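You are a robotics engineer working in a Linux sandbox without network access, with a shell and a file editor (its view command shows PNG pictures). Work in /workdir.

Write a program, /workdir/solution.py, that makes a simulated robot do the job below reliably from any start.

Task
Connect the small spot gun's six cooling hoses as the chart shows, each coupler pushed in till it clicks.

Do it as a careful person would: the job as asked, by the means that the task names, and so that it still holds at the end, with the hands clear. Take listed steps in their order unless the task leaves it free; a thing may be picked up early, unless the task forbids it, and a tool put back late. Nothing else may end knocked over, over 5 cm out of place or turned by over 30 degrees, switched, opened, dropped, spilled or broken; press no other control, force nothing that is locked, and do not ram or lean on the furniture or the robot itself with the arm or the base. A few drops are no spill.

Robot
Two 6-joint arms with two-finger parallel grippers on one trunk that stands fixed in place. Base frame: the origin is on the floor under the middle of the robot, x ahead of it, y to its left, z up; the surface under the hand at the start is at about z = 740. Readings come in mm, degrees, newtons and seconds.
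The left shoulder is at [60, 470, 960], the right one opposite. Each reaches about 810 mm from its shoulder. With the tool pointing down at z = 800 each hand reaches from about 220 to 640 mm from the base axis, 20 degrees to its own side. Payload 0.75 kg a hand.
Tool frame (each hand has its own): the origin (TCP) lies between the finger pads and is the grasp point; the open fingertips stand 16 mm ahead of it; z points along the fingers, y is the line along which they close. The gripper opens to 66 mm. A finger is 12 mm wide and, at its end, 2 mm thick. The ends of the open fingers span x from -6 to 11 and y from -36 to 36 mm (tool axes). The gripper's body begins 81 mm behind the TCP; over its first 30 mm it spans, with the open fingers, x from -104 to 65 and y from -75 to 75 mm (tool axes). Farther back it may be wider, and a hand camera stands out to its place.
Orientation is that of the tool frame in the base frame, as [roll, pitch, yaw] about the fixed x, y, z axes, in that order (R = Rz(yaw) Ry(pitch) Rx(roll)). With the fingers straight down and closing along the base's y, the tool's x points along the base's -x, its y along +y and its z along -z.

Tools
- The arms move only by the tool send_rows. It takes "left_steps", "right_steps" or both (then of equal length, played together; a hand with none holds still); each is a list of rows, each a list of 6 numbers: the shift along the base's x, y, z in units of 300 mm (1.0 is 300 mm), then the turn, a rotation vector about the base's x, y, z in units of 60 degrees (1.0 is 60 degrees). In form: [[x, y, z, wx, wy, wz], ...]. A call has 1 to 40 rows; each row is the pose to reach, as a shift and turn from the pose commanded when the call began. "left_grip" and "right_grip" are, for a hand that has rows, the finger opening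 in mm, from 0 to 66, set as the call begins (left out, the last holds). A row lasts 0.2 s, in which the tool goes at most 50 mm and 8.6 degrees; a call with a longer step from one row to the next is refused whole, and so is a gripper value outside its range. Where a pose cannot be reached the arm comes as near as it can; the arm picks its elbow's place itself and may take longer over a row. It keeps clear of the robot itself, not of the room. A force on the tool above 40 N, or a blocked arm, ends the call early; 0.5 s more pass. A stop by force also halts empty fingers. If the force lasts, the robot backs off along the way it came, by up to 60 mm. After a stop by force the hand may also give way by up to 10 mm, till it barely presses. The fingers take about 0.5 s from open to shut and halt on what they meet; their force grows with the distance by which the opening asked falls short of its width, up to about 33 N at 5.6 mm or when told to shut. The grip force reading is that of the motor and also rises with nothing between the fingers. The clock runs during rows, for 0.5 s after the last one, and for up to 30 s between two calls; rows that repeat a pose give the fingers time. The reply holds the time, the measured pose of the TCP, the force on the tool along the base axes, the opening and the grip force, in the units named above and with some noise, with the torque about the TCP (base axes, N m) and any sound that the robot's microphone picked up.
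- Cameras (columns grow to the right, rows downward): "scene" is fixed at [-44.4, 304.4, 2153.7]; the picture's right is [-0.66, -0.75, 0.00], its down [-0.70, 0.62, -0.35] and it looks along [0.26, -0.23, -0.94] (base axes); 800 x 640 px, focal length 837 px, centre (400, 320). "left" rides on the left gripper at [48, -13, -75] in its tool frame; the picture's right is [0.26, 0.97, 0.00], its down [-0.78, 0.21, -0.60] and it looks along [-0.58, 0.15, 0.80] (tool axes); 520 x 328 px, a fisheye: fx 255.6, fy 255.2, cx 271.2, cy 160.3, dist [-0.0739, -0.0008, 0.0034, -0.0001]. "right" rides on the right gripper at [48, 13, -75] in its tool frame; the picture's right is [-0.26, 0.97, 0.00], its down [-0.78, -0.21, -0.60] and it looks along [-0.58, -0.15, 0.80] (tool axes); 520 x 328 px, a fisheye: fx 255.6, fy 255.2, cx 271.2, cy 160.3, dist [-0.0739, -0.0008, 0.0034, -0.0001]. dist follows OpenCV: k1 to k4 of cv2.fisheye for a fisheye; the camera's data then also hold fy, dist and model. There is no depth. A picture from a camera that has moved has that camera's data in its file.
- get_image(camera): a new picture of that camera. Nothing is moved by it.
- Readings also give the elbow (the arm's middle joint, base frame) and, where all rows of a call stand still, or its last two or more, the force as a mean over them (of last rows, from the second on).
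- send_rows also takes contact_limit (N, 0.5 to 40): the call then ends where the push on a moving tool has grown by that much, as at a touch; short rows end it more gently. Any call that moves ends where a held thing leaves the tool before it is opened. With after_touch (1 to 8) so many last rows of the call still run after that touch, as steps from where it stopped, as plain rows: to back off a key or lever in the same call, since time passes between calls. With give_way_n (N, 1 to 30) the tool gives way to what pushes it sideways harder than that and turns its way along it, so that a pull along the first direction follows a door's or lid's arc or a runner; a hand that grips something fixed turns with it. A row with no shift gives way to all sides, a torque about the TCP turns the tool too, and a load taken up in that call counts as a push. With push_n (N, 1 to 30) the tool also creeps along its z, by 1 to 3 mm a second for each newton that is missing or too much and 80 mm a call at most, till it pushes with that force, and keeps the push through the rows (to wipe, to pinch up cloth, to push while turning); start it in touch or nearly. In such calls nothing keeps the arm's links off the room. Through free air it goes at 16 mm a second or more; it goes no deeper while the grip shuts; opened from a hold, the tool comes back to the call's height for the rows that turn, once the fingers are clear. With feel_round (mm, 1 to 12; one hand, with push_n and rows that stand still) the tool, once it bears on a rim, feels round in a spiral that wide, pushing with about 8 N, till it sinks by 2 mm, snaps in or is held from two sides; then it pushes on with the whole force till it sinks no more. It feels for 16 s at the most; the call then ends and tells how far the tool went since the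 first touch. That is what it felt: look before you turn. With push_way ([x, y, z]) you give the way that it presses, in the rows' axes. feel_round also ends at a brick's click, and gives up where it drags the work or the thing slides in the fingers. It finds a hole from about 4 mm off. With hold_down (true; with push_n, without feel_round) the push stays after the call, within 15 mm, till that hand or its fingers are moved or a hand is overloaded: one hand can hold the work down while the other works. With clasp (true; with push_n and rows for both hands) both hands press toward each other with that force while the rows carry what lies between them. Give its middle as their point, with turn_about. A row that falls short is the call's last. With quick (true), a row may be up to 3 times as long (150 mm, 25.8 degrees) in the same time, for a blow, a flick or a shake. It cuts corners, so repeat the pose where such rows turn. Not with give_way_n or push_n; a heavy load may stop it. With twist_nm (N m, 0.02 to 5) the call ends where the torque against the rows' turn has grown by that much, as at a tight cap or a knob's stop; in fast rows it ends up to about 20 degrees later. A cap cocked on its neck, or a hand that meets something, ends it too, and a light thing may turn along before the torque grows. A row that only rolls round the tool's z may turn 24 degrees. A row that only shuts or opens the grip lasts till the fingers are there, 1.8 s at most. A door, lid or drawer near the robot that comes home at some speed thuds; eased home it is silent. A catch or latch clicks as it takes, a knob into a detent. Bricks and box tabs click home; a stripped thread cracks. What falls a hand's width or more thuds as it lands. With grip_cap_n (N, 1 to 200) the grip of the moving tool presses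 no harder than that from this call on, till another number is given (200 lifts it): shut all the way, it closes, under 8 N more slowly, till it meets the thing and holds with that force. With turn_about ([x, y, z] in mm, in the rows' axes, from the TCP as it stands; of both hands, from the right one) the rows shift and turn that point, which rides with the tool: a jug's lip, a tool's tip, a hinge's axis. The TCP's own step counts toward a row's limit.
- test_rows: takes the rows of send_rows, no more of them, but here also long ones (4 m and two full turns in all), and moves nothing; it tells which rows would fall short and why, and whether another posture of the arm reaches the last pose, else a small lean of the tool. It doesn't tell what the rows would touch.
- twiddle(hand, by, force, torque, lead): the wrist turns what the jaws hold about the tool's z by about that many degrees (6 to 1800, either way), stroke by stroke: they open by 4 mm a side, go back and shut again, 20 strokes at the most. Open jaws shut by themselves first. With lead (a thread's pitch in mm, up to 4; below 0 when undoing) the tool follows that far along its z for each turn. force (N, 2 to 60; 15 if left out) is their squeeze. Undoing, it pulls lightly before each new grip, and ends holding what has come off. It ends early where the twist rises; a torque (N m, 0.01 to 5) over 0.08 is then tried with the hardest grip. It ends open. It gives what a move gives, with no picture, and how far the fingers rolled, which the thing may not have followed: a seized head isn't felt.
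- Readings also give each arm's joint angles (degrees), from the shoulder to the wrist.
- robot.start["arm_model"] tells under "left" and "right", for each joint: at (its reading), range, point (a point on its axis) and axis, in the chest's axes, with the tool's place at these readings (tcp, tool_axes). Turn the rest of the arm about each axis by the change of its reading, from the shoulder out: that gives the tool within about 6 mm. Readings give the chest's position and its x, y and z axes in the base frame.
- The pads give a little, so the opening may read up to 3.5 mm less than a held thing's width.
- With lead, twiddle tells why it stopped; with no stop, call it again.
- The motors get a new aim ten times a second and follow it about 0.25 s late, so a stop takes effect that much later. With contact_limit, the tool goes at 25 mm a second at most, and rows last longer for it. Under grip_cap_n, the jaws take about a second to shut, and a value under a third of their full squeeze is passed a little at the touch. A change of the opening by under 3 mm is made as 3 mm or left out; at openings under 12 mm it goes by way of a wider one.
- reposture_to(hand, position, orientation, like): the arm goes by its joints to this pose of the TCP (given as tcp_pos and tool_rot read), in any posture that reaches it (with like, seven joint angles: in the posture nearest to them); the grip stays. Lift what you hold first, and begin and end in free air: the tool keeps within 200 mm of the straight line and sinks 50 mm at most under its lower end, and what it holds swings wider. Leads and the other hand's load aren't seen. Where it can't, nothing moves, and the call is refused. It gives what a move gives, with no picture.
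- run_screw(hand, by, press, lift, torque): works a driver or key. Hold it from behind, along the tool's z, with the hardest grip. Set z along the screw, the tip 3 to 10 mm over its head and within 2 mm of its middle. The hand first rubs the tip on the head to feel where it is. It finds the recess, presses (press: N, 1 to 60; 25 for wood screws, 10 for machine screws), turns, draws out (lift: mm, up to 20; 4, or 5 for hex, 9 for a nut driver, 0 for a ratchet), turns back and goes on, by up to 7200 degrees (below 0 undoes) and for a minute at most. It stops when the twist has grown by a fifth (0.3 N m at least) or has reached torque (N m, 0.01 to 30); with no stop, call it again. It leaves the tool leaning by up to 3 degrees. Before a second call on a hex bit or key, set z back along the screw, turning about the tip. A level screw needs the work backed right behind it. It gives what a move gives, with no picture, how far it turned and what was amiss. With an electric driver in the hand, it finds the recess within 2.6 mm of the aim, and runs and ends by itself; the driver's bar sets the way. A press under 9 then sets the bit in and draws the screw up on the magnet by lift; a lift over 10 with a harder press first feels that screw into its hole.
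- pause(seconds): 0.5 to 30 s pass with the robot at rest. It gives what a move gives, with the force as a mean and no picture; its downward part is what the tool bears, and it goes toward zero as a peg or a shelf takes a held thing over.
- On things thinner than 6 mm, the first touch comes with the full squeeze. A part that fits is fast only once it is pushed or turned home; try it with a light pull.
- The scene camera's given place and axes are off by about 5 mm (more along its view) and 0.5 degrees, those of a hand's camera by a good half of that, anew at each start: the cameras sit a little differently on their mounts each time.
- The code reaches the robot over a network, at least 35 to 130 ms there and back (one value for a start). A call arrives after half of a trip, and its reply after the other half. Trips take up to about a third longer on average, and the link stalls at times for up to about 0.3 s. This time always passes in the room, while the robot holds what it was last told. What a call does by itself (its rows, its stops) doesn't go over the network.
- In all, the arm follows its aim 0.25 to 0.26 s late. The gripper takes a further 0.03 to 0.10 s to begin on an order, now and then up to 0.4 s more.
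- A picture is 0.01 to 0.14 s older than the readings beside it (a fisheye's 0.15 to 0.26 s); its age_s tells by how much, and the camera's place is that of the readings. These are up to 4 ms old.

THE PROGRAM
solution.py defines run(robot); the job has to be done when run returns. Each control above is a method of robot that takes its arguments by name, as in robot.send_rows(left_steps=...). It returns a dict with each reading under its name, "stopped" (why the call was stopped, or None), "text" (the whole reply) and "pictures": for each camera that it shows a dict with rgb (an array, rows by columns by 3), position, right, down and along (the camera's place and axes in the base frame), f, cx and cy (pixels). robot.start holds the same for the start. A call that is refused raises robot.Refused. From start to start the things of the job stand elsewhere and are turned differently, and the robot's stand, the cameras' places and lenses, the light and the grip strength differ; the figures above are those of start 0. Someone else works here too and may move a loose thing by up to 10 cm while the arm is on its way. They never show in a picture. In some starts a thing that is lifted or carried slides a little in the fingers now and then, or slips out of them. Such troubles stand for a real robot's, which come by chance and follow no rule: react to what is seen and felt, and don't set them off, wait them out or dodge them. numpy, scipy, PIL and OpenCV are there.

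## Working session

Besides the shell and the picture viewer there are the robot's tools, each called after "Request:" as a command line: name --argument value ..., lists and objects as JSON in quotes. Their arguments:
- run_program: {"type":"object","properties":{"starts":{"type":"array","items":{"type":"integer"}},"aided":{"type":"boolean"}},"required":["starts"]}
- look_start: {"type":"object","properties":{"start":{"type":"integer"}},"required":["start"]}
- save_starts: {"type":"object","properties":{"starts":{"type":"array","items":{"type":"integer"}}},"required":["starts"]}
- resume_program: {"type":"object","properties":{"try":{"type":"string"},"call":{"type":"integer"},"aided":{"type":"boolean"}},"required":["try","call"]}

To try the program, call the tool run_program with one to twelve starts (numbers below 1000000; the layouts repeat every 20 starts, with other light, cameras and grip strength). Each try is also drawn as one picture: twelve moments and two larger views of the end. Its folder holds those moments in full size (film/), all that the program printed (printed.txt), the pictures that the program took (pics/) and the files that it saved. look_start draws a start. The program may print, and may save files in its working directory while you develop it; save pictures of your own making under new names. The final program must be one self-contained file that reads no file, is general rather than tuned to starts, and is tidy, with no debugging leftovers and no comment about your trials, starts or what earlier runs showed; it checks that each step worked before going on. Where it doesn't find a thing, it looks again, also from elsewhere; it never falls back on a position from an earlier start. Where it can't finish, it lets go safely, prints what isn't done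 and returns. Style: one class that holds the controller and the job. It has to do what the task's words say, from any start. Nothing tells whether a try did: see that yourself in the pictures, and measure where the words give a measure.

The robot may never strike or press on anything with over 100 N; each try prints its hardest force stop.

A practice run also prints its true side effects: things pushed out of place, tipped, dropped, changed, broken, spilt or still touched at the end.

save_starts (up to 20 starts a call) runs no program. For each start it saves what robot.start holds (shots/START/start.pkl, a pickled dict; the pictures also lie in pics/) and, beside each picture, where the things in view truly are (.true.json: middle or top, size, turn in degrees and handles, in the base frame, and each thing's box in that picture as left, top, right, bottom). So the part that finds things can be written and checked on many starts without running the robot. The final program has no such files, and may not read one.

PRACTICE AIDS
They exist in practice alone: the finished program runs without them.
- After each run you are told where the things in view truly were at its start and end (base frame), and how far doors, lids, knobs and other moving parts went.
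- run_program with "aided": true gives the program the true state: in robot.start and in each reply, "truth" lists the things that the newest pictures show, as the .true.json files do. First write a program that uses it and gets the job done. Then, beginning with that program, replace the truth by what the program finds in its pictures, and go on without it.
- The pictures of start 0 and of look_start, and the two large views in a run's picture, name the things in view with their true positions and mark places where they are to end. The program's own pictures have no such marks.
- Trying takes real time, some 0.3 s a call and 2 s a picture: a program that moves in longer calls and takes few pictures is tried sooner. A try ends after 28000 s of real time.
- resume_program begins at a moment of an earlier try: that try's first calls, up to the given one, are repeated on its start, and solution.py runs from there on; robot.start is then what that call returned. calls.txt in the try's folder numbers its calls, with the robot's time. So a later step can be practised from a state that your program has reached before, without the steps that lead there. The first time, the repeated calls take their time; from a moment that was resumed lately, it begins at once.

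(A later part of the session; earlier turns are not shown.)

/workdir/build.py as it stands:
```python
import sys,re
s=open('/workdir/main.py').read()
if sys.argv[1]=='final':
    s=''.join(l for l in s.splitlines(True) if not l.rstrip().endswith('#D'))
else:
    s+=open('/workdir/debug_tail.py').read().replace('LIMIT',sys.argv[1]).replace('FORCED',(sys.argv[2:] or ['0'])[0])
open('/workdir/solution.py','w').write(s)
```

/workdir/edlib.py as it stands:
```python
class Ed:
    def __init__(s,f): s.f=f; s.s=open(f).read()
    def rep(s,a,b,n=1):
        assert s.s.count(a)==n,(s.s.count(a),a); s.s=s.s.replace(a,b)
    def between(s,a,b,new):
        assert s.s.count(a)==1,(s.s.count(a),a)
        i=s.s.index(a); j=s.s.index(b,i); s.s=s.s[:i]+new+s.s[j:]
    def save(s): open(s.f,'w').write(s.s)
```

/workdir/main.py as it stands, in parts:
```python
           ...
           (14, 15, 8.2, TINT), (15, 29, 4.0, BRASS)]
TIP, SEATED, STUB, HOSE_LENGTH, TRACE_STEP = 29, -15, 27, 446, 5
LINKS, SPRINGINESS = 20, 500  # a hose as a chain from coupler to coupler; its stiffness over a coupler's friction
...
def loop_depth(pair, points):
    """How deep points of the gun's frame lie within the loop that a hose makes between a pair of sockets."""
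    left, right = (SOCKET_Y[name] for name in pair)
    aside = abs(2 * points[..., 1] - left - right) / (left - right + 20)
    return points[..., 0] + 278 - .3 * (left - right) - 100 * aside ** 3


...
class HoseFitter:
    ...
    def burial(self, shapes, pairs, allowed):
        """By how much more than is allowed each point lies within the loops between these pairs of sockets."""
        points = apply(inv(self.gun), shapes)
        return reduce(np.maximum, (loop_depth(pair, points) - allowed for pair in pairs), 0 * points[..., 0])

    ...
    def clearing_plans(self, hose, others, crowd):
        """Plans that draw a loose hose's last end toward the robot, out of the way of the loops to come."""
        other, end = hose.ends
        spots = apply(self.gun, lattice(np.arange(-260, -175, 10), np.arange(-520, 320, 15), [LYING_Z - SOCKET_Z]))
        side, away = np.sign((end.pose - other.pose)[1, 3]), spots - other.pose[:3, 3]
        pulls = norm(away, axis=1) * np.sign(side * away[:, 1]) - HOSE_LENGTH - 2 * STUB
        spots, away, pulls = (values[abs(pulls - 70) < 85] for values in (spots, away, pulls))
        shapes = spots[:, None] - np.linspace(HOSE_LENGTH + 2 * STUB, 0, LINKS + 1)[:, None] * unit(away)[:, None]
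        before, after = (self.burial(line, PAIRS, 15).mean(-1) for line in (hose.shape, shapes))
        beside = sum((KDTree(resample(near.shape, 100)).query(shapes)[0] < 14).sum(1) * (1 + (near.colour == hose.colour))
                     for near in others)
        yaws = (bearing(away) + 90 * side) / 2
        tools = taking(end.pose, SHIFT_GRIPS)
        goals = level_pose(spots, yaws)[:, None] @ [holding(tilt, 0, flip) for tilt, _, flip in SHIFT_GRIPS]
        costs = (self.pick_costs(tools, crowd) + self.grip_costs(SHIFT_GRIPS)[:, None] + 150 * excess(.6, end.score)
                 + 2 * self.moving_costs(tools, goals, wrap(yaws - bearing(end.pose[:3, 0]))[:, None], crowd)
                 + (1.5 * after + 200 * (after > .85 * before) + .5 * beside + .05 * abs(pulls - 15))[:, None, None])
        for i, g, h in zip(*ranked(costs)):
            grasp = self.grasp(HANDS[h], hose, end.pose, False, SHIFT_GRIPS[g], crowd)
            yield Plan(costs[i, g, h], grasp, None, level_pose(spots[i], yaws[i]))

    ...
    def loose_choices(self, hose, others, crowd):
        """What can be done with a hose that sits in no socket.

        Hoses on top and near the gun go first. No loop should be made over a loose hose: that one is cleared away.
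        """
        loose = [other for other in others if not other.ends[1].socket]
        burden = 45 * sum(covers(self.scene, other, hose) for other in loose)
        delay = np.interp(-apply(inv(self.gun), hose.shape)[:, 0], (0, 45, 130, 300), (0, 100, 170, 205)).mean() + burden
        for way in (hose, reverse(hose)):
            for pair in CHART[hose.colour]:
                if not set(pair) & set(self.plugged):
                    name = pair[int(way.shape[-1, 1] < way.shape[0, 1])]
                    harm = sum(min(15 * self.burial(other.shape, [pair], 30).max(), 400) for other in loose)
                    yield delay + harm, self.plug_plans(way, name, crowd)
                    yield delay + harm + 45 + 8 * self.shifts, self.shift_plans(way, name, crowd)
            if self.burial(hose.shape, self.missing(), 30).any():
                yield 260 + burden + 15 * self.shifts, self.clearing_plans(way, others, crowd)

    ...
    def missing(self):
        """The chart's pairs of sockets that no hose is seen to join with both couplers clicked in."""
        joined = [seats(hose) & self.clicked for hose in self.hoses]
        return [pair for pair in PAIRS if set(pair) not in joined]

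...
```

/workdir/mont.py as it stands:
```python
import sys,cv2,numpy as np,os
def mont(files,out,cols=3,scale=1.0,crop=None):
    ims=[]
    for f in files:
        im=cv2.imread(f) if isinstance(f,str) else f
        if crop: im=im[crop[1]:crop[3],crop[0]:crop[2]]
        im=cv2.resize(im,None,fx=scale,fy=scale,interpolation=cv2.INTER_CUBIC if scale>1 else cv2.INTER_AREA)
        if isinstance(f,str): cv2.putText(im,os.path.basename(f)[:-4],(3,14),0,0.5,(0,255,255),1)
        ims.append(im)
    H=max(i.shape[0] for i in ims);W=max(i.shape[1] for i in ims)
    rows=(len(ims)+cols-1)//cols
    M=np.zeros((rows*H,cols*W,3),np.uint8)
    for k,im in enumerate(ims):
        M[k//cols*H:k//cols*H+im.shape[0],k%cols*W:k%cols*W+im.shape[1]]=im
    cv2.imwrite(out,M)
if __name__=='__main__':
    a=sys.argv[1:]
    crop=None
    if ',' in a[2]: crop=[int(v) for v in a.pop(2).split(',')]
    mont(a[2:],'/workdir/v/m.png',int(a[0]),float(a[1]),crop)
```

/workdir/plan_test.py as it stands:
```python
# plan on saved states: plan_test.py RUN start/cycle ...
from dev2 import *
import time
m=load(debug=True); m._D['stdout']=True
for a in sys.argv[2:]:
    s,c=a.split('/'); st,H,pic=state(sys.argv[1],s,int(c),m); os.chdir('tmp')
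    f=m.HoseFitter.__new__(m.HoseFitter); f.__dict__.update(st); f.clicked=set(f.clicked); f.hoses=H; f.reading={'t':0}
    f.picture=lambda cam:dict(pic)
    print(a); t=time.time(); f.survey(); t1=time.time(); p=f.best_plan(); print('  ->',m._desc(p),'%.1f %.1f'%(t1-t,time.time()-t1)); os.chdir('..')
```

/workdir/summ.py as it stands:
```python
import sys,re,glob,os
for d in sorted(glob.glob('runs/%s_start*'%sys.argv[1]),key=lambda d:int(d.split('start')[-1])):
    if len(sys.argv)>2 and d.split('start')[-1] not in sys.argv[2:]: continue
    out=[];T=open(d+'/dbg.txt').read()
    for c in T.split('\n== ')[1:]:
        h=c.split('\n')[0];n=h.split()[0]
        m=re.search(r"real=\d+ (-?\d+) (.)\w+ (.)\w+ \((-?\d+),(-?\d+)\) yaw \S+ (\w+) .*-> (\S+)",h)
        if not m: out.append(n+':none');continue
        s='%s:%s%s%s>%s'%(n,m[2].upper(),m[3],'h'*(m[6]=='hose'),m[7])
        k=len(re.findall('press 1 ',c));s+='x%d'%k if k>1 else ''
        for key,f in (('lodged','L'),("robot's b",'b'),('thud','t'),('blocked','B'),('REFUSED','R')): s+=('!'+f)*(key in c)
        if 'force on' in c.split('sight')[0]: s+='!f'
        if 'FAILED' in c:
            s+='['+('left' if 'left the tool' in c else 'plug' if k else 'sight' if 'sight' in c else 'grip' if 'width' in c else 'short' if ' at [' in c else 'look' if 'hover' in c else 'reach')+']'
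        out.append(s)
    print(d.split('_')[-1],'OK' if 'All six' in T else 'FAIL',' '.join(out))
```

```bash
cd /workdir && python3 mont.py 4 0.48 $(for s in 20 21 22 23 24 25 26 27 28 29 30 31; do echo runs/024_start$s/top01.jpg; done) && python3 summ.py 024
```

```text
start20 OK 1:Lr>5 2:Rr>D 3:Lr>B 4:Rr>4 5:Lb>2 6:Rb>C 7:Rb>E 8:Lb>3 9:Rr>F[look] 10:Lb>A 11:Lb>1 12:Rr>F[look] 13:Rrh>~[look] 14:Lrh>~ 15:Rr>F 16:Rr>6[look] 17:Rrh>~[look] 18:Rr>6 19:Rr>6~!L 20:Rr>6[sight] 21:Rr>6
start21 OK 1:Rr>D 2:Lr>5x3 3:Rr>F 4:Rr>6 5:Rr>4 6:Lr>B 7:Lb>2x2!L 8:Rb>C 9:Rb>E[short] 10:Lb>3 11:Rb>E 12:Lb>A 13:Lb>1!b[short] 14:Lbh>~ 15:Lb>1 16:Rr>D~!L 17:Rr>D
start22 FAIL 1:Rr>F 2:Rr>6 3:Lr>B 4:Rr>4 5:Lb>2 6:Rb>C 7:Rr>D[look] 8:Rb>E 9:Rb>3 10:Lb>1 11:Lb>A 12:Rrh>~!f 13:Rr>D[sight] 14:Rr>~!t 15:Rr>F~!L 16:Rr>~ 17:Rr>F 18:Rr>6~!L 19:Rrh>~!f 20:Rr>6 21:none 22:none 23:none 24:none 25:none 26:none 27:none 28:none 29:none 30:none 31:none 32:none 33:none 34:none 35:none 36:none 37:none 38:none 39:none 40:none 41:none 42:none 43:none 44:none 45:none 46:none
start23 OK 1:Rr>4 2:Lr>B 3:Rr>F[short] 4:Rb>E 5:Lb>3 6:Rr>F[short] 7:Rr>F 8:Rr>6 9:Lb>1x2 10:Lb>A 11:Rr>D 12:Lr>5 13:Lb>2 14:Rb>C 15:Rb>E~!L 16:Rb>~ 17:Rb>~ 18:Rb>~ 19:Rb>E
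start24 OK 1:Rr>F!L[plug] 2:Rr>F 3:Rr>6[short] 4:Rr>6 5:Rr>4 6:Lr>B 7:Lr>5 8:Rr>D 9:Lb>2 10:Rb>C 11:Rb>E 12:Rb>3[sight] 13:Lb>3 14:Lb>A 15:Lb>1 16:Rr>F~!L 17:Rr>F
start25 OK 1:Lr>5 2:Rr>D 3:Rr>F 4:Lr>6 5:Lb>3x2 6:Rb>E 7:Rb>C[left] 8:Lb>2 9:Rb>C 10:Lb>1 11:Lb>A 12:Lr>~ 13:Lr>~ 14:Lr>~ 15:Lr>~ 16:Lr>B 17:Lrh>~ 18:Lrh>~!f 19:Lrh>~[grip] 20:Lrh>~!f 21:Lrh>~!f[grip] 22:Lrh>~!f 23:Lrh>~ 24:Lrh>~[grip] 25:Lrh>~!f 26:Lrh>~[grip] 27:Lrh>~!f 28:Lrh>~[look] 29:Lrh>~[look] 30:Lrh>~[look] 31:Lrh>~!f 32:Lrh>~!f 33:Lrh>~[look] 34:Lrh>~[grip] 35:Lrh>~[look] 36:Lrh>~!f 37:Lrh>~ 38:Lr>4x2 39:Lb>3~!L 40:Lb>3
start26 FAIL 1:Lr>B 2:Rr>4 3:Rr>F 4:Rr>6[short] 5:Rr>6 6:Lb>3[short] 7:Rb>E 8:Lbh>~[look] 9:Lbh>~[look] 10:Lbh>~[grip] 11:Rbh>~ 12:Lb>3x2!L 13:Rb>Cx3 14:Lb>2 15:Lb>A 16:Lb>1 17:Rrh>~[look] 18:Lrh>~ 19:Rr>Dx2 20:Rrh>~ 21:Rrh>~ 22:Rr>5[short] 23:Rr>5[short] 24:Rrh>~ 25:Rr>5[sight] 26:Rrh>~ 27:Rr>5[look] 28:Lr>5[look] 29:Rr>D~!L 30:Rr>D 31:Rr>5[left] 32:Rrh>~ 33:Rrh>~ 34:Lrh>~ 35:Rr>5[sight] 36:Lr>5[look] 37:Rrh>~ 38:Rr>D~!L 39:Rrh>~[grip] 40:Rr>~ 41:Rr>~ 42:Rr>D 43:Rrh>~ 44:Rr>5[look] 45:Rrh>~ 46:Rrh>~
start27 FAIL 1:Rr>~ 2:Rr>F 3:Rr>6 4:Lr>B 5:Rr>4[sight] 6:Rr>4 7:Rb>C 8:Lb>2 9:Lb>1 10:Lb>A 11:Rb>E 12:Lb>3x3 13:Lrh>~ 14:Rrh>~ 15:Lr>5x3 16:Rr>Dx2 17:Rr>6~!L 18:Rrh>~[look] 19:Rrh>~ 20:Rrh>~ 21:Rrh>~[grip] 22:Rrh>~[grip] 23:Rrh>~ 24:Rrh>~[look] 25:Rrh>~[grip] 26:Rrh>~!f 27:Rr>F~!L 28:Rrh>~ 29:Rrh>~ 30:Rr>~ 31:Rr>~ 32:Rrh>~ 33:Rrh>~ 34:Rr>~ 35:Rrh>~ 36:Rrh>~ 37:Rrh>~ 38:Rrh>~ 39:Rr>~ 40:Rrh>~ 41:Rrh>~ 42:Rrh>~ 43:Rrh>~ 44:Rrh>~ 45:Rrh>~ 46:Rrh>~
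start28 FAIL 1:Lr>B 2:Lrh>~ 3:Lr>4[left] 4:Lr>4 5:Rb>E 6:Lb>3 7:Lb>2 8:Rb>C 9:Lb>A 10:Lb>1[left] 11:Lb>1x2 12:Rr>F[short] 13:Rr>Fx2 14:Lr>6[look] 15:Rrh>~ 16:Lrh>~ 17:Lr>~ 18:Lr>~ 19:Lr>~ 20:Lr>~ 21:Rr>F~!L 22:Rr>F 23:Lr>~ 24:Rr>6[sight] 25:Rrh>~ 26:Rr>6 27:none 28:none 29:none 30:none 31:none 32:none 33:none 34:none 35:none 36:none 37:none 38:none 39:none 40:none 41:none 42:none 43:none 44:none 45:none 46:none
start29 OK 1:Lr>B 2:Rr>4[short] 3:Rrh>~ 4:Rr>4 5:Rb>E[sight] 6:Rbh>~ 7:Rb>E 8:Rbh>~ 9:Lb>3 10:Rr>F 11:Rr>6[look] 12:Rr>6 13:Lb>2 14:Rb>C!b!f[short] 15:Rb>Cx2 16:Lb>A 17:Lb>1 18:Rrh>~ 19:Rr>D[look] 20:Rr>D[look] 21:Rr>D 22:Lr>5 23:Rr>5~!L!t 24:Lr>~ 25:Lr>~!t 26:Lr>~ 27:Lr>~ 28:Rrh>~ 29:Rr>5[look] 30:Rr>5[grip] 31:Rr>5[plug] 32:Rr>D~!L 33:Rr>5[plug] 34:Rr>D 35:Rr>5[plug] 36:Rr>5[sight] 37:Rrh>~ 38:Rr>5x4
start30 OK 1:Rr>~ 2:Rb>E 3:Rbh>~ 4:Lb>3 5:Rr>F 6:Lrh>~ 7:Rrh>~[look] 8:Lr>6[look] 9:Rr>6[sight] 10:Lr>6x2!L 11:Lr>4!L!f[plug] 12:Rrh>~[look] 13:Rrh>~[look] 14:Lr>B 15:Lr>4[short] 16:Lr>4 17:Lr>~ 18:Lb>A 19:Lb>1 20:Lb>2 21:Rb>C 22:Lrh>~ 23:Rrh>~ 24:Rrh>~ 25:Rrh>~ 26:Rr>~ 27:Rrh>~ 28:Rr>~ 29:Rr>~ 30:Rrh>~ 31:Rr>~ 32:Rr>D 33:Rrh>~!f 34:Rrh>~ 35:Rrh>~[look] 36:Rrh>~[look] 37:Rrh>~[look] 38:Lrh>~ 39:Lr>5 40:Rr>D~!L 41:Rrh>~ 42:Rr>Dx2
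start31 OK 1:Rr>F 2:Rr>6[left] 3:Rr>6 4:Rr>D[short] 5:Rrh>~ 6:Rr>D 7:Rrh>~ 8:Rr>5 9:Lr>B 10:Rr>4 11:Lb>2 12:Rb>C 13:Rb>E 14:Rb>3 15:Rb>1 16:Lb>A 17:Rr>5~!L 18:Lr>~[look] 19:Lr>~[look] 20:Rrh>~!f[grip] 21:Rrh>~!f 22:Rrh>~[left] 23:Rrh>~!f 24:Rrh>~ 25:Rrh>~ 26:Rr>5
```

View /workdir/v/m.png

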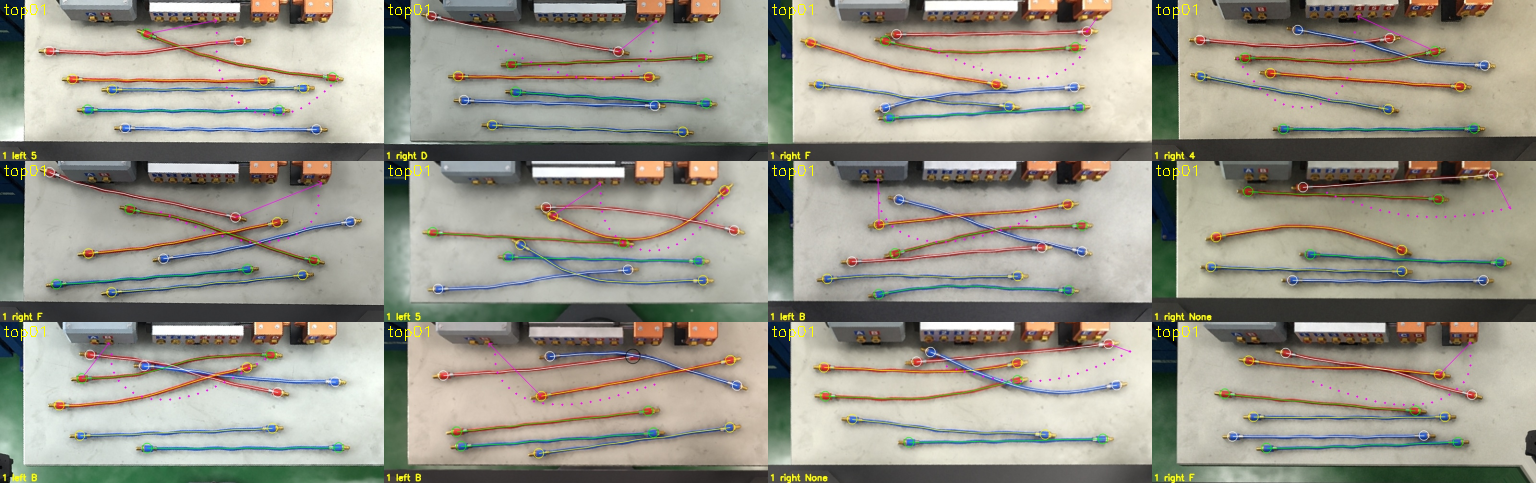

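```bash
cd /workdir && python3 t37.py 022 023 024
```

```text
(99, '022', '2', 13, 'red', 5, 2, 40, [-91, 39], 136)
(99, '022', '5', 23, 'red', 2, 1, 50, [-33, 0], 127)
(99, '024', '22', 12, 'red', 5, 4, 72, [-99, 43], 100)
(99, '024', '26', 17, 'red', 5, 3, 31, [-54, 24], 175)
(27, '024', '25', 12, 'red', 5, 2, 69, [-99, 6], 138)
(19, '022', '5', 4, 'red', 1, 1, 80, [71, -99], 27)
(18, '022', '8', 4, 'blue', 1, 1, 63, [63, -99], 62)
(18, '024', '30', 22, 'red', 5, 3, 69, [35, -39], 112)
(15, '024', '28', 12, 'red', 4, 4, 38, [-65, 13], 170)
(11, '023', '17', 10, 'red', 4, 1, 30, [-41, -16], 139)
(9, '022', '1', 3, 'red', 1, 1, 69, [-99, -99], 88)
(7, '022', '10', 11, 'red', 3, 3, 72, [51, -2], 134)
(7, '022', '4', 7, 'blue', 2, 1, 42, [-99, -84], 154)
(7, '024', '20', 12, 'red', 5, 5, 69, [-64, 21], 139)
(7, '024', '26', 6, 'blue', 2, 2, 51, [15, -21], 98)
(6, '022', '7', 1, 'red', 0, 0, -99, [-99, -99], -17)
(6, '023', '10', 5, 'red', 1, 1, 58, [-20, -99], 53)
(6, '023', '10', 11, 'red', 2, 2, 37, [-99, 23], 51)
(6, '023', '15', 7, 'red', 2, 1, 53, [-99, 53], 127)
(6, '024', '30', 5, 'red', 1, 1, 55, [-18, -99], 53)
(6, '024', '30', 11, 'red', 2, 2, 25, [-99, 22], 47)
(5, '022', '1', 12, 'red', 2, 2, 65, [-99, 22], 140)
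(5, '022', '10', 1, 'red', 0, 0, -99, [-99, -99], 9)
(5, '022', '11', 3, 'red', 1, 1, 78, [-99, -13], 58)
(5, '022', '4', 19, 'blue', 5, 0, 2, [-99, 2], 235)
(5, '022', '7', 13, 'blue', 3, 0, 1, [-6, -99], 199)
(5, '023', '12', 1, 'red', 0, 0, -99, [-99, -99], 25)
(5, '023', '13', 1, 'red', 0, 0, -99, [-99, -99], 32)
(5, '023', '18', 9, 'red', 3, 3, 37, [-99, 37], 79)
(5, '024', '29', 5, 'blue', 1, 0, 9, [-14, -99], 61)
(5, '024', '29', 18, 'red', 5, 3, 27, [-83, 16], 189)
(5, '024', '31', 4, 'red', 1, 1, 75, [-99, -11], 57)
(4, '022', '0', 7, 'blue', 2, 2, 36, [-30, 6], 160)
(4, '022', '1', 19, 'blue', 4, 0, -78, [-99, -99], 272)
(4, '022', '11', 8, 'red', 2, 0, -3, [-99, -12], 171)
(4, '022', '3', 9, 'red', 4, 3, 68, [5, 5], 148)
loops made [(0, 34, np.float64(3.0), 1), (1, 34, np.float64(3.6), 5), (2, 34, np.float64(3.5), 6), (3, 33, np.float64(2.8), 1), (4, 32, np.float64(3.0), 2), (5, 30, np.float64(4.4), 6)]
loops over it [(0, 110, np.float64(2.6), 1), (1, 47, np.float64(3.8), 9), (2, 24, np.float64(4.1), 5), (3, 10, np.float64(6.0), 3), (4, 6, np.float64(6.5), 3)]
depth [(-100, 102, np.float64(2.5), 1), (0, 14, np.float64(3.1), 0), (20, 22, np.float64(4.6), 5), (40, 27, np.float64(3.9), 7), (60, 29, np.float64(4.8), 7), (80, 3, np.float64(5.3), 1)]
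worst end [(-300, 102, np.float64(2.7), 3), (-40, 23, np.float64(3.0), 3), (-15, 25, np.float64(4.5), 3), (15, 28, np.float64(4.5), 7), (40, 19, np.float64(4.4), 5)]
X [(0, 39, np.float64(3.6), 5), (60, 29, np.float64(3.3), 3), (100, 30, np.float64(5.0), 9), (140, 22, np.float64(3.9), 3), (180, 29, np.float64(2.4), 0), (220, 46, np.float64(2.4), 0)]
```

```bash
cd /workdir && cat > ed3.py <<'EOF'
from edlib import Ed
e=Ed('main.py')
e.rep("return points[..., 0] + 278 - .3 * (left - right) - 100 * aside ** 3","return points[..., 0] + LOOP_DEPTH - 100 * aside ** 3")
e.rep("TIP, SEATED, STUB, HOSE_LENGTH, TRACE_STEP = 29, -15, 27, 446, 5","TIP, SEATED, STUB, HOSE_LENGTH, LOOP_DEPTH, TRACE_STEP = 29, -15, 27, 446, 215, 5")
e.rep("if self.burial(hose.shape, self.missing(), 30).any():","if self.burial(hose.shape, self.missing(), 48).any():")
e.save()
EOF
python3 ed3.py; python3 plan_test.py 024 20/1 21/1 22/1 23/1 24/1 25/1 26/1 27/1 28/1 29/1 30/1 31/1 2>&1 | grep -v '^  blue\|^  red' | cut -c1-170
```

```text
20/1
    option 260 clear [ 321. -281.] 16 right blue (321,-281) yaw -90 end tilt 20 lean 0 -> ~ (255,-428) yaw -93
    option 260 clear [317. 218.] 21 left blue (317,218) yaw 90 end tilt 20 lean 0 -> ~ (262,352) yaw 93
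    option 260 clear [344. 322.] 32 left red (344,322) yaw 88 end tilt 20 lean 0 -> ~ (263,397) yaw 94
    option 260 clear [ 340. -177.] 38 right red (340,-177) yaw -90 end tilt 0 lean -24 -> ~ (238,-158) yaw -96
    option 260 clear [462. 128.] 49 left red (462,128) yaw 68 end tilt 20 lean -24 -> ~ (270,127) yaw 95
    option 260 clear [ 348. -356.] 99 right red (348,-356) yaw -97 end tilt 20 lean 0 -> ~ (255,-428) yaw -100
  -> 276 right blue (321,-281) yaw -90 end tilt 20 lean 0 -> ~ (255,-428) yaw -93 3.0 0.7
21/1
    option 260 clear [355. 308.] 32 left red (355,308) yaw 88 end tilt 0 lean 0 -> ~ (225,388) yaw 96
    option 260 clear [ 352. -188.] 27 right red (352,-188) yaw -90 end tilt 0 lean 0 flip -> ~ (242,-167) yaw -97
    option 260 clear [386. 170.] 53 left red (386,170) yaw 92 end tilt 0 lean 0 flip -> ~ (224,298) yaw 98
    option 260 clear [ 404. -326.] 48 right red (404,-326) yaw -87 end tilt 0 lean 12 flip -> ~ (221,-437) yaw -98
    option 260 clearing_plans none
    option 260 clear [ 420. -108.] 66 right red (420,-108) yaw -100 end tilt 0 lean 12 flip -> ~ (243,-32) yaw -107
  -> 287 right red (352,-188) yaw -90 end tilt 0 lean 0 flip -> ~ (242,-167) yaw -97 3.6 0.5
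22/1
    option 260 clear [ 330. -340.] 11 right blue (330,-340) yaw -87 end tilt 20 lean 0 flip -> ~ (300,-394) yaw -89
    option 260 clearing_plans none
    option 260 clear [ 336. -138.] 44 right red (336,-138) yaw -100 end tilt 0 lean -24 flip -> ~ (227,-94) yaw -103
    option 260 clear [445. 347.] 36 left red (445,347) yaw 74 end tilt 0 lean 0 -> ~ (233,341) yaw 96
    option 260 clear [449. 153.] 86 left red (449,153) yaw 77 end tilt 0 lean -35 flip -> ~ (234,281) yaw 99
    option 260 clear [ 432. -342.] 76 right red (432,-342) yaw -88 end tilt 0 lean 12 -> ~ (230,-454) yaw -100
    option 260 clear [466. 124.] 108 left red (466,124) yaw 92 end tilt 0 lean -35 flip -> ~ (234,236) yaw 101
    option 260 clear [ 474. -373.] 109 right red (474,-373) yaw -88 end tilt 0 lean 24 flip -> ~ (231,-484) yaw -101
  -> 271 right blue (330,-340) yaw -87 end tilt 20 lean 0 flip -> ~ (300,-394) yaw -89 4.0 0.8
23/1
    option 260 clear [ 272. -110.] 16 right blue (272,-110) yaw -98 end tilt 20 lean 0 -> ~ (256,-107) yaw -96
    option 260 clear [358. 378.] 1 left blue (358,378) yaw 80 end tilt 20 lean 0 -> ~ (294,389) yaw 89
    option 260 clear [ 330. -299.] 32 right red (330,-299) yaw -94 end tilt 0 lean 0 flip -> ~ (228,-437) yaw -96
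    option 260 clear [366. 196.] 21 left red (366,196) yaw 86 end tilt 20 lean 0 -> ~ (264,314) yaw 93
    option 260 clear [ 422. -232.] 64 right red (422,-232) yaw -80 end tilt 0 lean 12 -> ~ (227,-362) yaw -98
    option 260 clear [404. 262.] 65 left red (404,262) yaw 92 end tilt 0 lean 0 flip -> ~ (234,388) yaw 98
  -> 261 left blue (358,378) yaw 80 end tilt 20 lean 0 -> ~ (294,389) yaw 89 2.9 0.5
24/1
    option 260 clear [301. 270.] 51 left red (301,270) yaw 94 end tilt 0 lean 0 -> ~ (225,388) yaw 97
    option 260 clear [ 382. -222.] 12 right red (382,-222) yaw -79 end tilt 0 lean 0 flip -> ~ (217,-242) yaw -95
    option 260 clearing_plans none
    option 260 clear [ 394. -114.] 79 right red (394,-114) yaw -103 end tilt 0 lean 12 flip -> ~ (220,-17) yaw -108
  -> 272 right red (382,-222) yaw -79 end tilt 0 lean 0 flip -> ~ (217,-242) yaw -95 3.1 0.4
25/1
    option 260 clear [400. 206.] 17 left blue (400,206) yaw 60 end tilt 20 lean -12 -> ~ (328,252) yaw 89
    option 260 clear [ 307. -268.] 19 right blue (307,-268) yaw -90 end tilt 20 lean 0 -> ~ (288,-378) yaw -95
    option 260 clear [475. 122.] 82 left red (475,122) yaw 67 end tilt 0 lean -12 flip -> ~ (288,102) yaw 105
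    option 260 clear [ 541. -324.] 63 right red (541,-324) yaw -50 end tilt 20 lean 12 flip -> ~ (288,-378) yaw -100
    option 260 clear [432. 435.] 26 left red (432,435) yaw 86 end tilt 20 lean 0 flip -> ~ (308,447) yaw 95
    option 260 clear [404. -60.] 36 right red (404,-60) yaw -94 end tilt 0 lean 24 flip -> ~ (298,-33) yaw -98
  -> 277 left blue (400,206) yaw 60 end tilt 20 lean -12 -> ~ (328,252) yaw 89 3.8 0.5
26/1
    option 260 clear [ 444. -276.] 49 right red (444,-276) yaw -83 end tilt 0 lean 12 -> ~ (235,-418) yaw -97
    option 260 clear [392. 216.] 79 left red (392,216) yaw 98 end tilt 0 lean 0 flip -> ~ (228,302) yaw 100
    option 260 clear [318. 174.] 60 left red (318,174) yaw 106 end tilt 0 lean 35 flip -> ~ (228,302) yaw 97
    option 260 clear [ 390. -312.] 12 right red (390,-312) yaw -88 end tilt 20 lean 0 -> ~ (265,-434) yaw -92
    option 260 clear [ 332. -207.] 16 right red (332,-207) yaw -90 end tilt 0 lean 24 flip -> ~ (266,-224) yaw -92
    option 260 clear [296. 288.] 19 left red (296,288) yaw 92 end tilt 20 lean 0 -> ~ (259,392) yaw 93
  -> 272 right red (390,-312) yaw -88 end tilt 20 lean 0 -> ~ (265,-434) yaw -92 3.8 0.6
27/1
    option 260 clear [356. 340.] 22 left red (356,340) yaw 102 end tilt 20 lean 0 -> ~ (265,392) yaw 93
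    option 260 clear [ 322. -144.] 24 right red (322,-144) yaw -110 end tilt 0 lean 0 -> ~ (223,-132) yaw -98
    option 260 clear [ 454. -238.] 103 right red (454,-238) yaw -94 end tilt 0 lean 24 flip -> ~ (222,-297) yaw -102
    option 260 clear [474. 256.] 94 left red (474,256) yaw 88 end tilt 0 lean -35 flip -> ~ (225,363) yaw 100
    option 260 clear [ 518. -381.] 118 right red (518,-381) yaw -87 end tilt 20 lean 12 flip -> ~ (261,-433) yaw -101
    option 260 clearing_plans none
  -> 282 left red (356,340) yaw 102 end tilt 20 lean 0 -> ~ (265,392) yaw 93 3.4 0.6
28/1
    option 260 clear [496. -25.] 21 left red (496,-25) yaw -76 end tilt 20 lean 12 -> ~ (294,-22) yaw -96
    option 260 clear [397. 464.] 68 left red (397,464) yaw 88 end tilt 20 lean 0 flip -> ~ (284,502) yaw 101
  -> 281 left red (496,-25) yaw -76 end tilt 20 lean 12 -> ~ (294,-22) yaw -96 2.9 0.2
29/1
    option 260 clear [373. 106.] 84 left red (373,106) yaw 100 end tilt 0 lean 0 flip -> ~ (285,71) yaw 101
    option 260 clear [ 466. -386.] 46 right red (466,-386) yaw -79 end tilt 20 lean 0 flip -> ~ (273,-424) yaw -95
    option 260 clear [280. 326.] 15 left red (280,326) yaw 96 end tilt 20 lean 0 -> ~ (277,401) yaw 93
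    option 260 clear [ 334. -173.] 2 right red (334,-173) yaw -84 end tilt 20 lean 0 -> ~ (294,-229) yaw -89
  -> 262 right red (334,-173) yaw -84 end tilt 20 lean 0 -> ~ (294,-229) yaw -89 2.6 0.3
30/1
    option 260 clear [ 388. -290.] 101 right blue (388,-290) yaw -81 end tilt 0 lean 0 flip -> ~ (230,-321) yaw -103
    option 260 clear [474. 194.] 81 left blue (474,194) yaw 70 end tilt 0 lean -35 flip -> ~ (222,174) yaw 100
    option 305 clear [445. -32.] 50 right red (445,-32) yaw -80 end tilt 0 lean 12 flip -> ~ (221,24) yaw -103
    option 305 clear [434. 472.] 92 left red (434,472) yaw 87 end tilt 0 lean -12 flip -> ~ (223,504) yaw 101
    option 305 clear [400. -32.] 38 right red (400,-32) yaw -80 end tilt 0 lean 0 flip -> ~ (221,-21) yaw -98
    option 305 clear [360. 468.] 56 left red (360,468) yaw 87 end tilt 0 lean 0 flip -> ~ (223,504) yaw 99
    option 305 clear [ 496. -269.] 95 right red (496,-269) yaw -84 end tilt 0 lean 12 flip -> ~ (230,-321) yaw -101
    option 305 clear [448. 231.] 109 left red (448,231) yaw 96 end tilt 0 lean -24 flip -> ~ (223,324) yaw 102
  -> 341 left blue (474,194) yaw 70 end tilt 0 lean -35 flip -> ~ (222,174) yaw 100 3.6 0.6
31/1
    option 260 clear [496. 219.] 58 left red (496,219) yaw 83 end tilt 20 lean -24 -> ~ (268,344) yaw 99
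    option 260 clear [ 458. -277.] 71 right red (458,-277) yaw -97 end tilt 20 lean 12 -> ~ (262,-391) yaw -100
    option 260 clear [ 364. -214.] 46 right red (364,-214) yaw -94 end tilt 20 lean -24 -> ~ (273,-211) yaw -98
    option 260 clear [408. 282.] 15 left red (408,282) yaw 84 end tilt 20 lean 0 -> ~ (268,359) yaw 95
    option 272 clear [515. 123.] 53 left red (515,123) yaw 78 end tilt 20 lean -35 -> ~ (267,239) yaw 97
    option 272 clear [ 406. -361.] 77 right red (406,-361) yaw -105 end tilt 20 lean 0 -> ~ (261,-466) yaw -102
  -> 275 left red (408,282) yaw 84 end tilt 20 lean 0 -> ~ (268,359) yaw 95 3.4 0.6
```

```bash
cd /workdir && cat > ed3.py <<'EOF'
from edlib import Ed
e=Ed('main.py')
e.rep("if self.burial(hose.shape, self.missing(), 48).any():","if self.burial(way.shape[-8:], self.missing(), 48).any():")
e.rep("np.arange(-520, 320, 15)","np.arange(-510, 301, 15)")
e.save()
EOF
python3 ed3.py; python3 plan_test.py 024 20/1 21/1 22/1 23/1 24/1 25/1 26/1 27/1 28/1 29/1 30/1 31/1 2>&1 | grep -- '^  ->\|/1' | cut -c1-170; python3 build.py 45 0
```

```text
20/1
  -> 277 right blue (321,-281) yaw -90 end tilt 20 lean 0 -> ~ (256,-403) yaw -93 2.8 0.5
21/1
  -> 288 right red (352,-188) yaw -90 end tilt 0 lean 0 -> ~ (242,-172) yaw -97 3.3 0.5
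22/1
  -> 271 right blue (330,-340) yaw -87 end tilt 20 lean 0 flip -> ~ (300,-399) yaw -89 3.8 0.7
23/1
  -> 261 left blue (358,378) yaw 80 end tilt 20 lean 0 -> ~ (294,384) yaw 89 3.0 0.5
24/1
  -> 272 right red (382,-222) yaw -79 end tilt 0 lean 0 flip -> ~ (217,-247) yaw -95 3.3 0.4
25/1
  -> 276 left blue (400,206) yaw 60 end tilt 20 lean -12 -> ~ (328,247) yaw 89 3.7 0.4
26/1
  -> 273 right red (390,-312) yaw -88 end tilt 20 lean 0 -> ~ (265,-424) yaw -92 3.9 0.5
27/1
  -> 283 left red (356,340) yaw 102 end tilt 0 lean 0 flip -> ~ (225,388) yaw 95 3.7 0.7
28/1
  -> 281 left red (496,-25) yaw -76 end tilt 20 lean 12 -> ~ (294,-42) yaw -96 3.2 0.2
29/1
  -> 262 right red (334,-173) yaw -84 end tilt 20 lean 0 -> ~ (294,-234) yaw -89 2.8 0.3
30/1
  -> 340 left blue (474,194) yaw 70 end tilt 0 lean -35 flip -> ~ (222,169) yaw 100 3.9 0.6
31/1
  -> 275 left red (408,282) yaw 84 end tilt 20 lean 0 -> ~ (268,354) yaw 95 3.6 0.6
```

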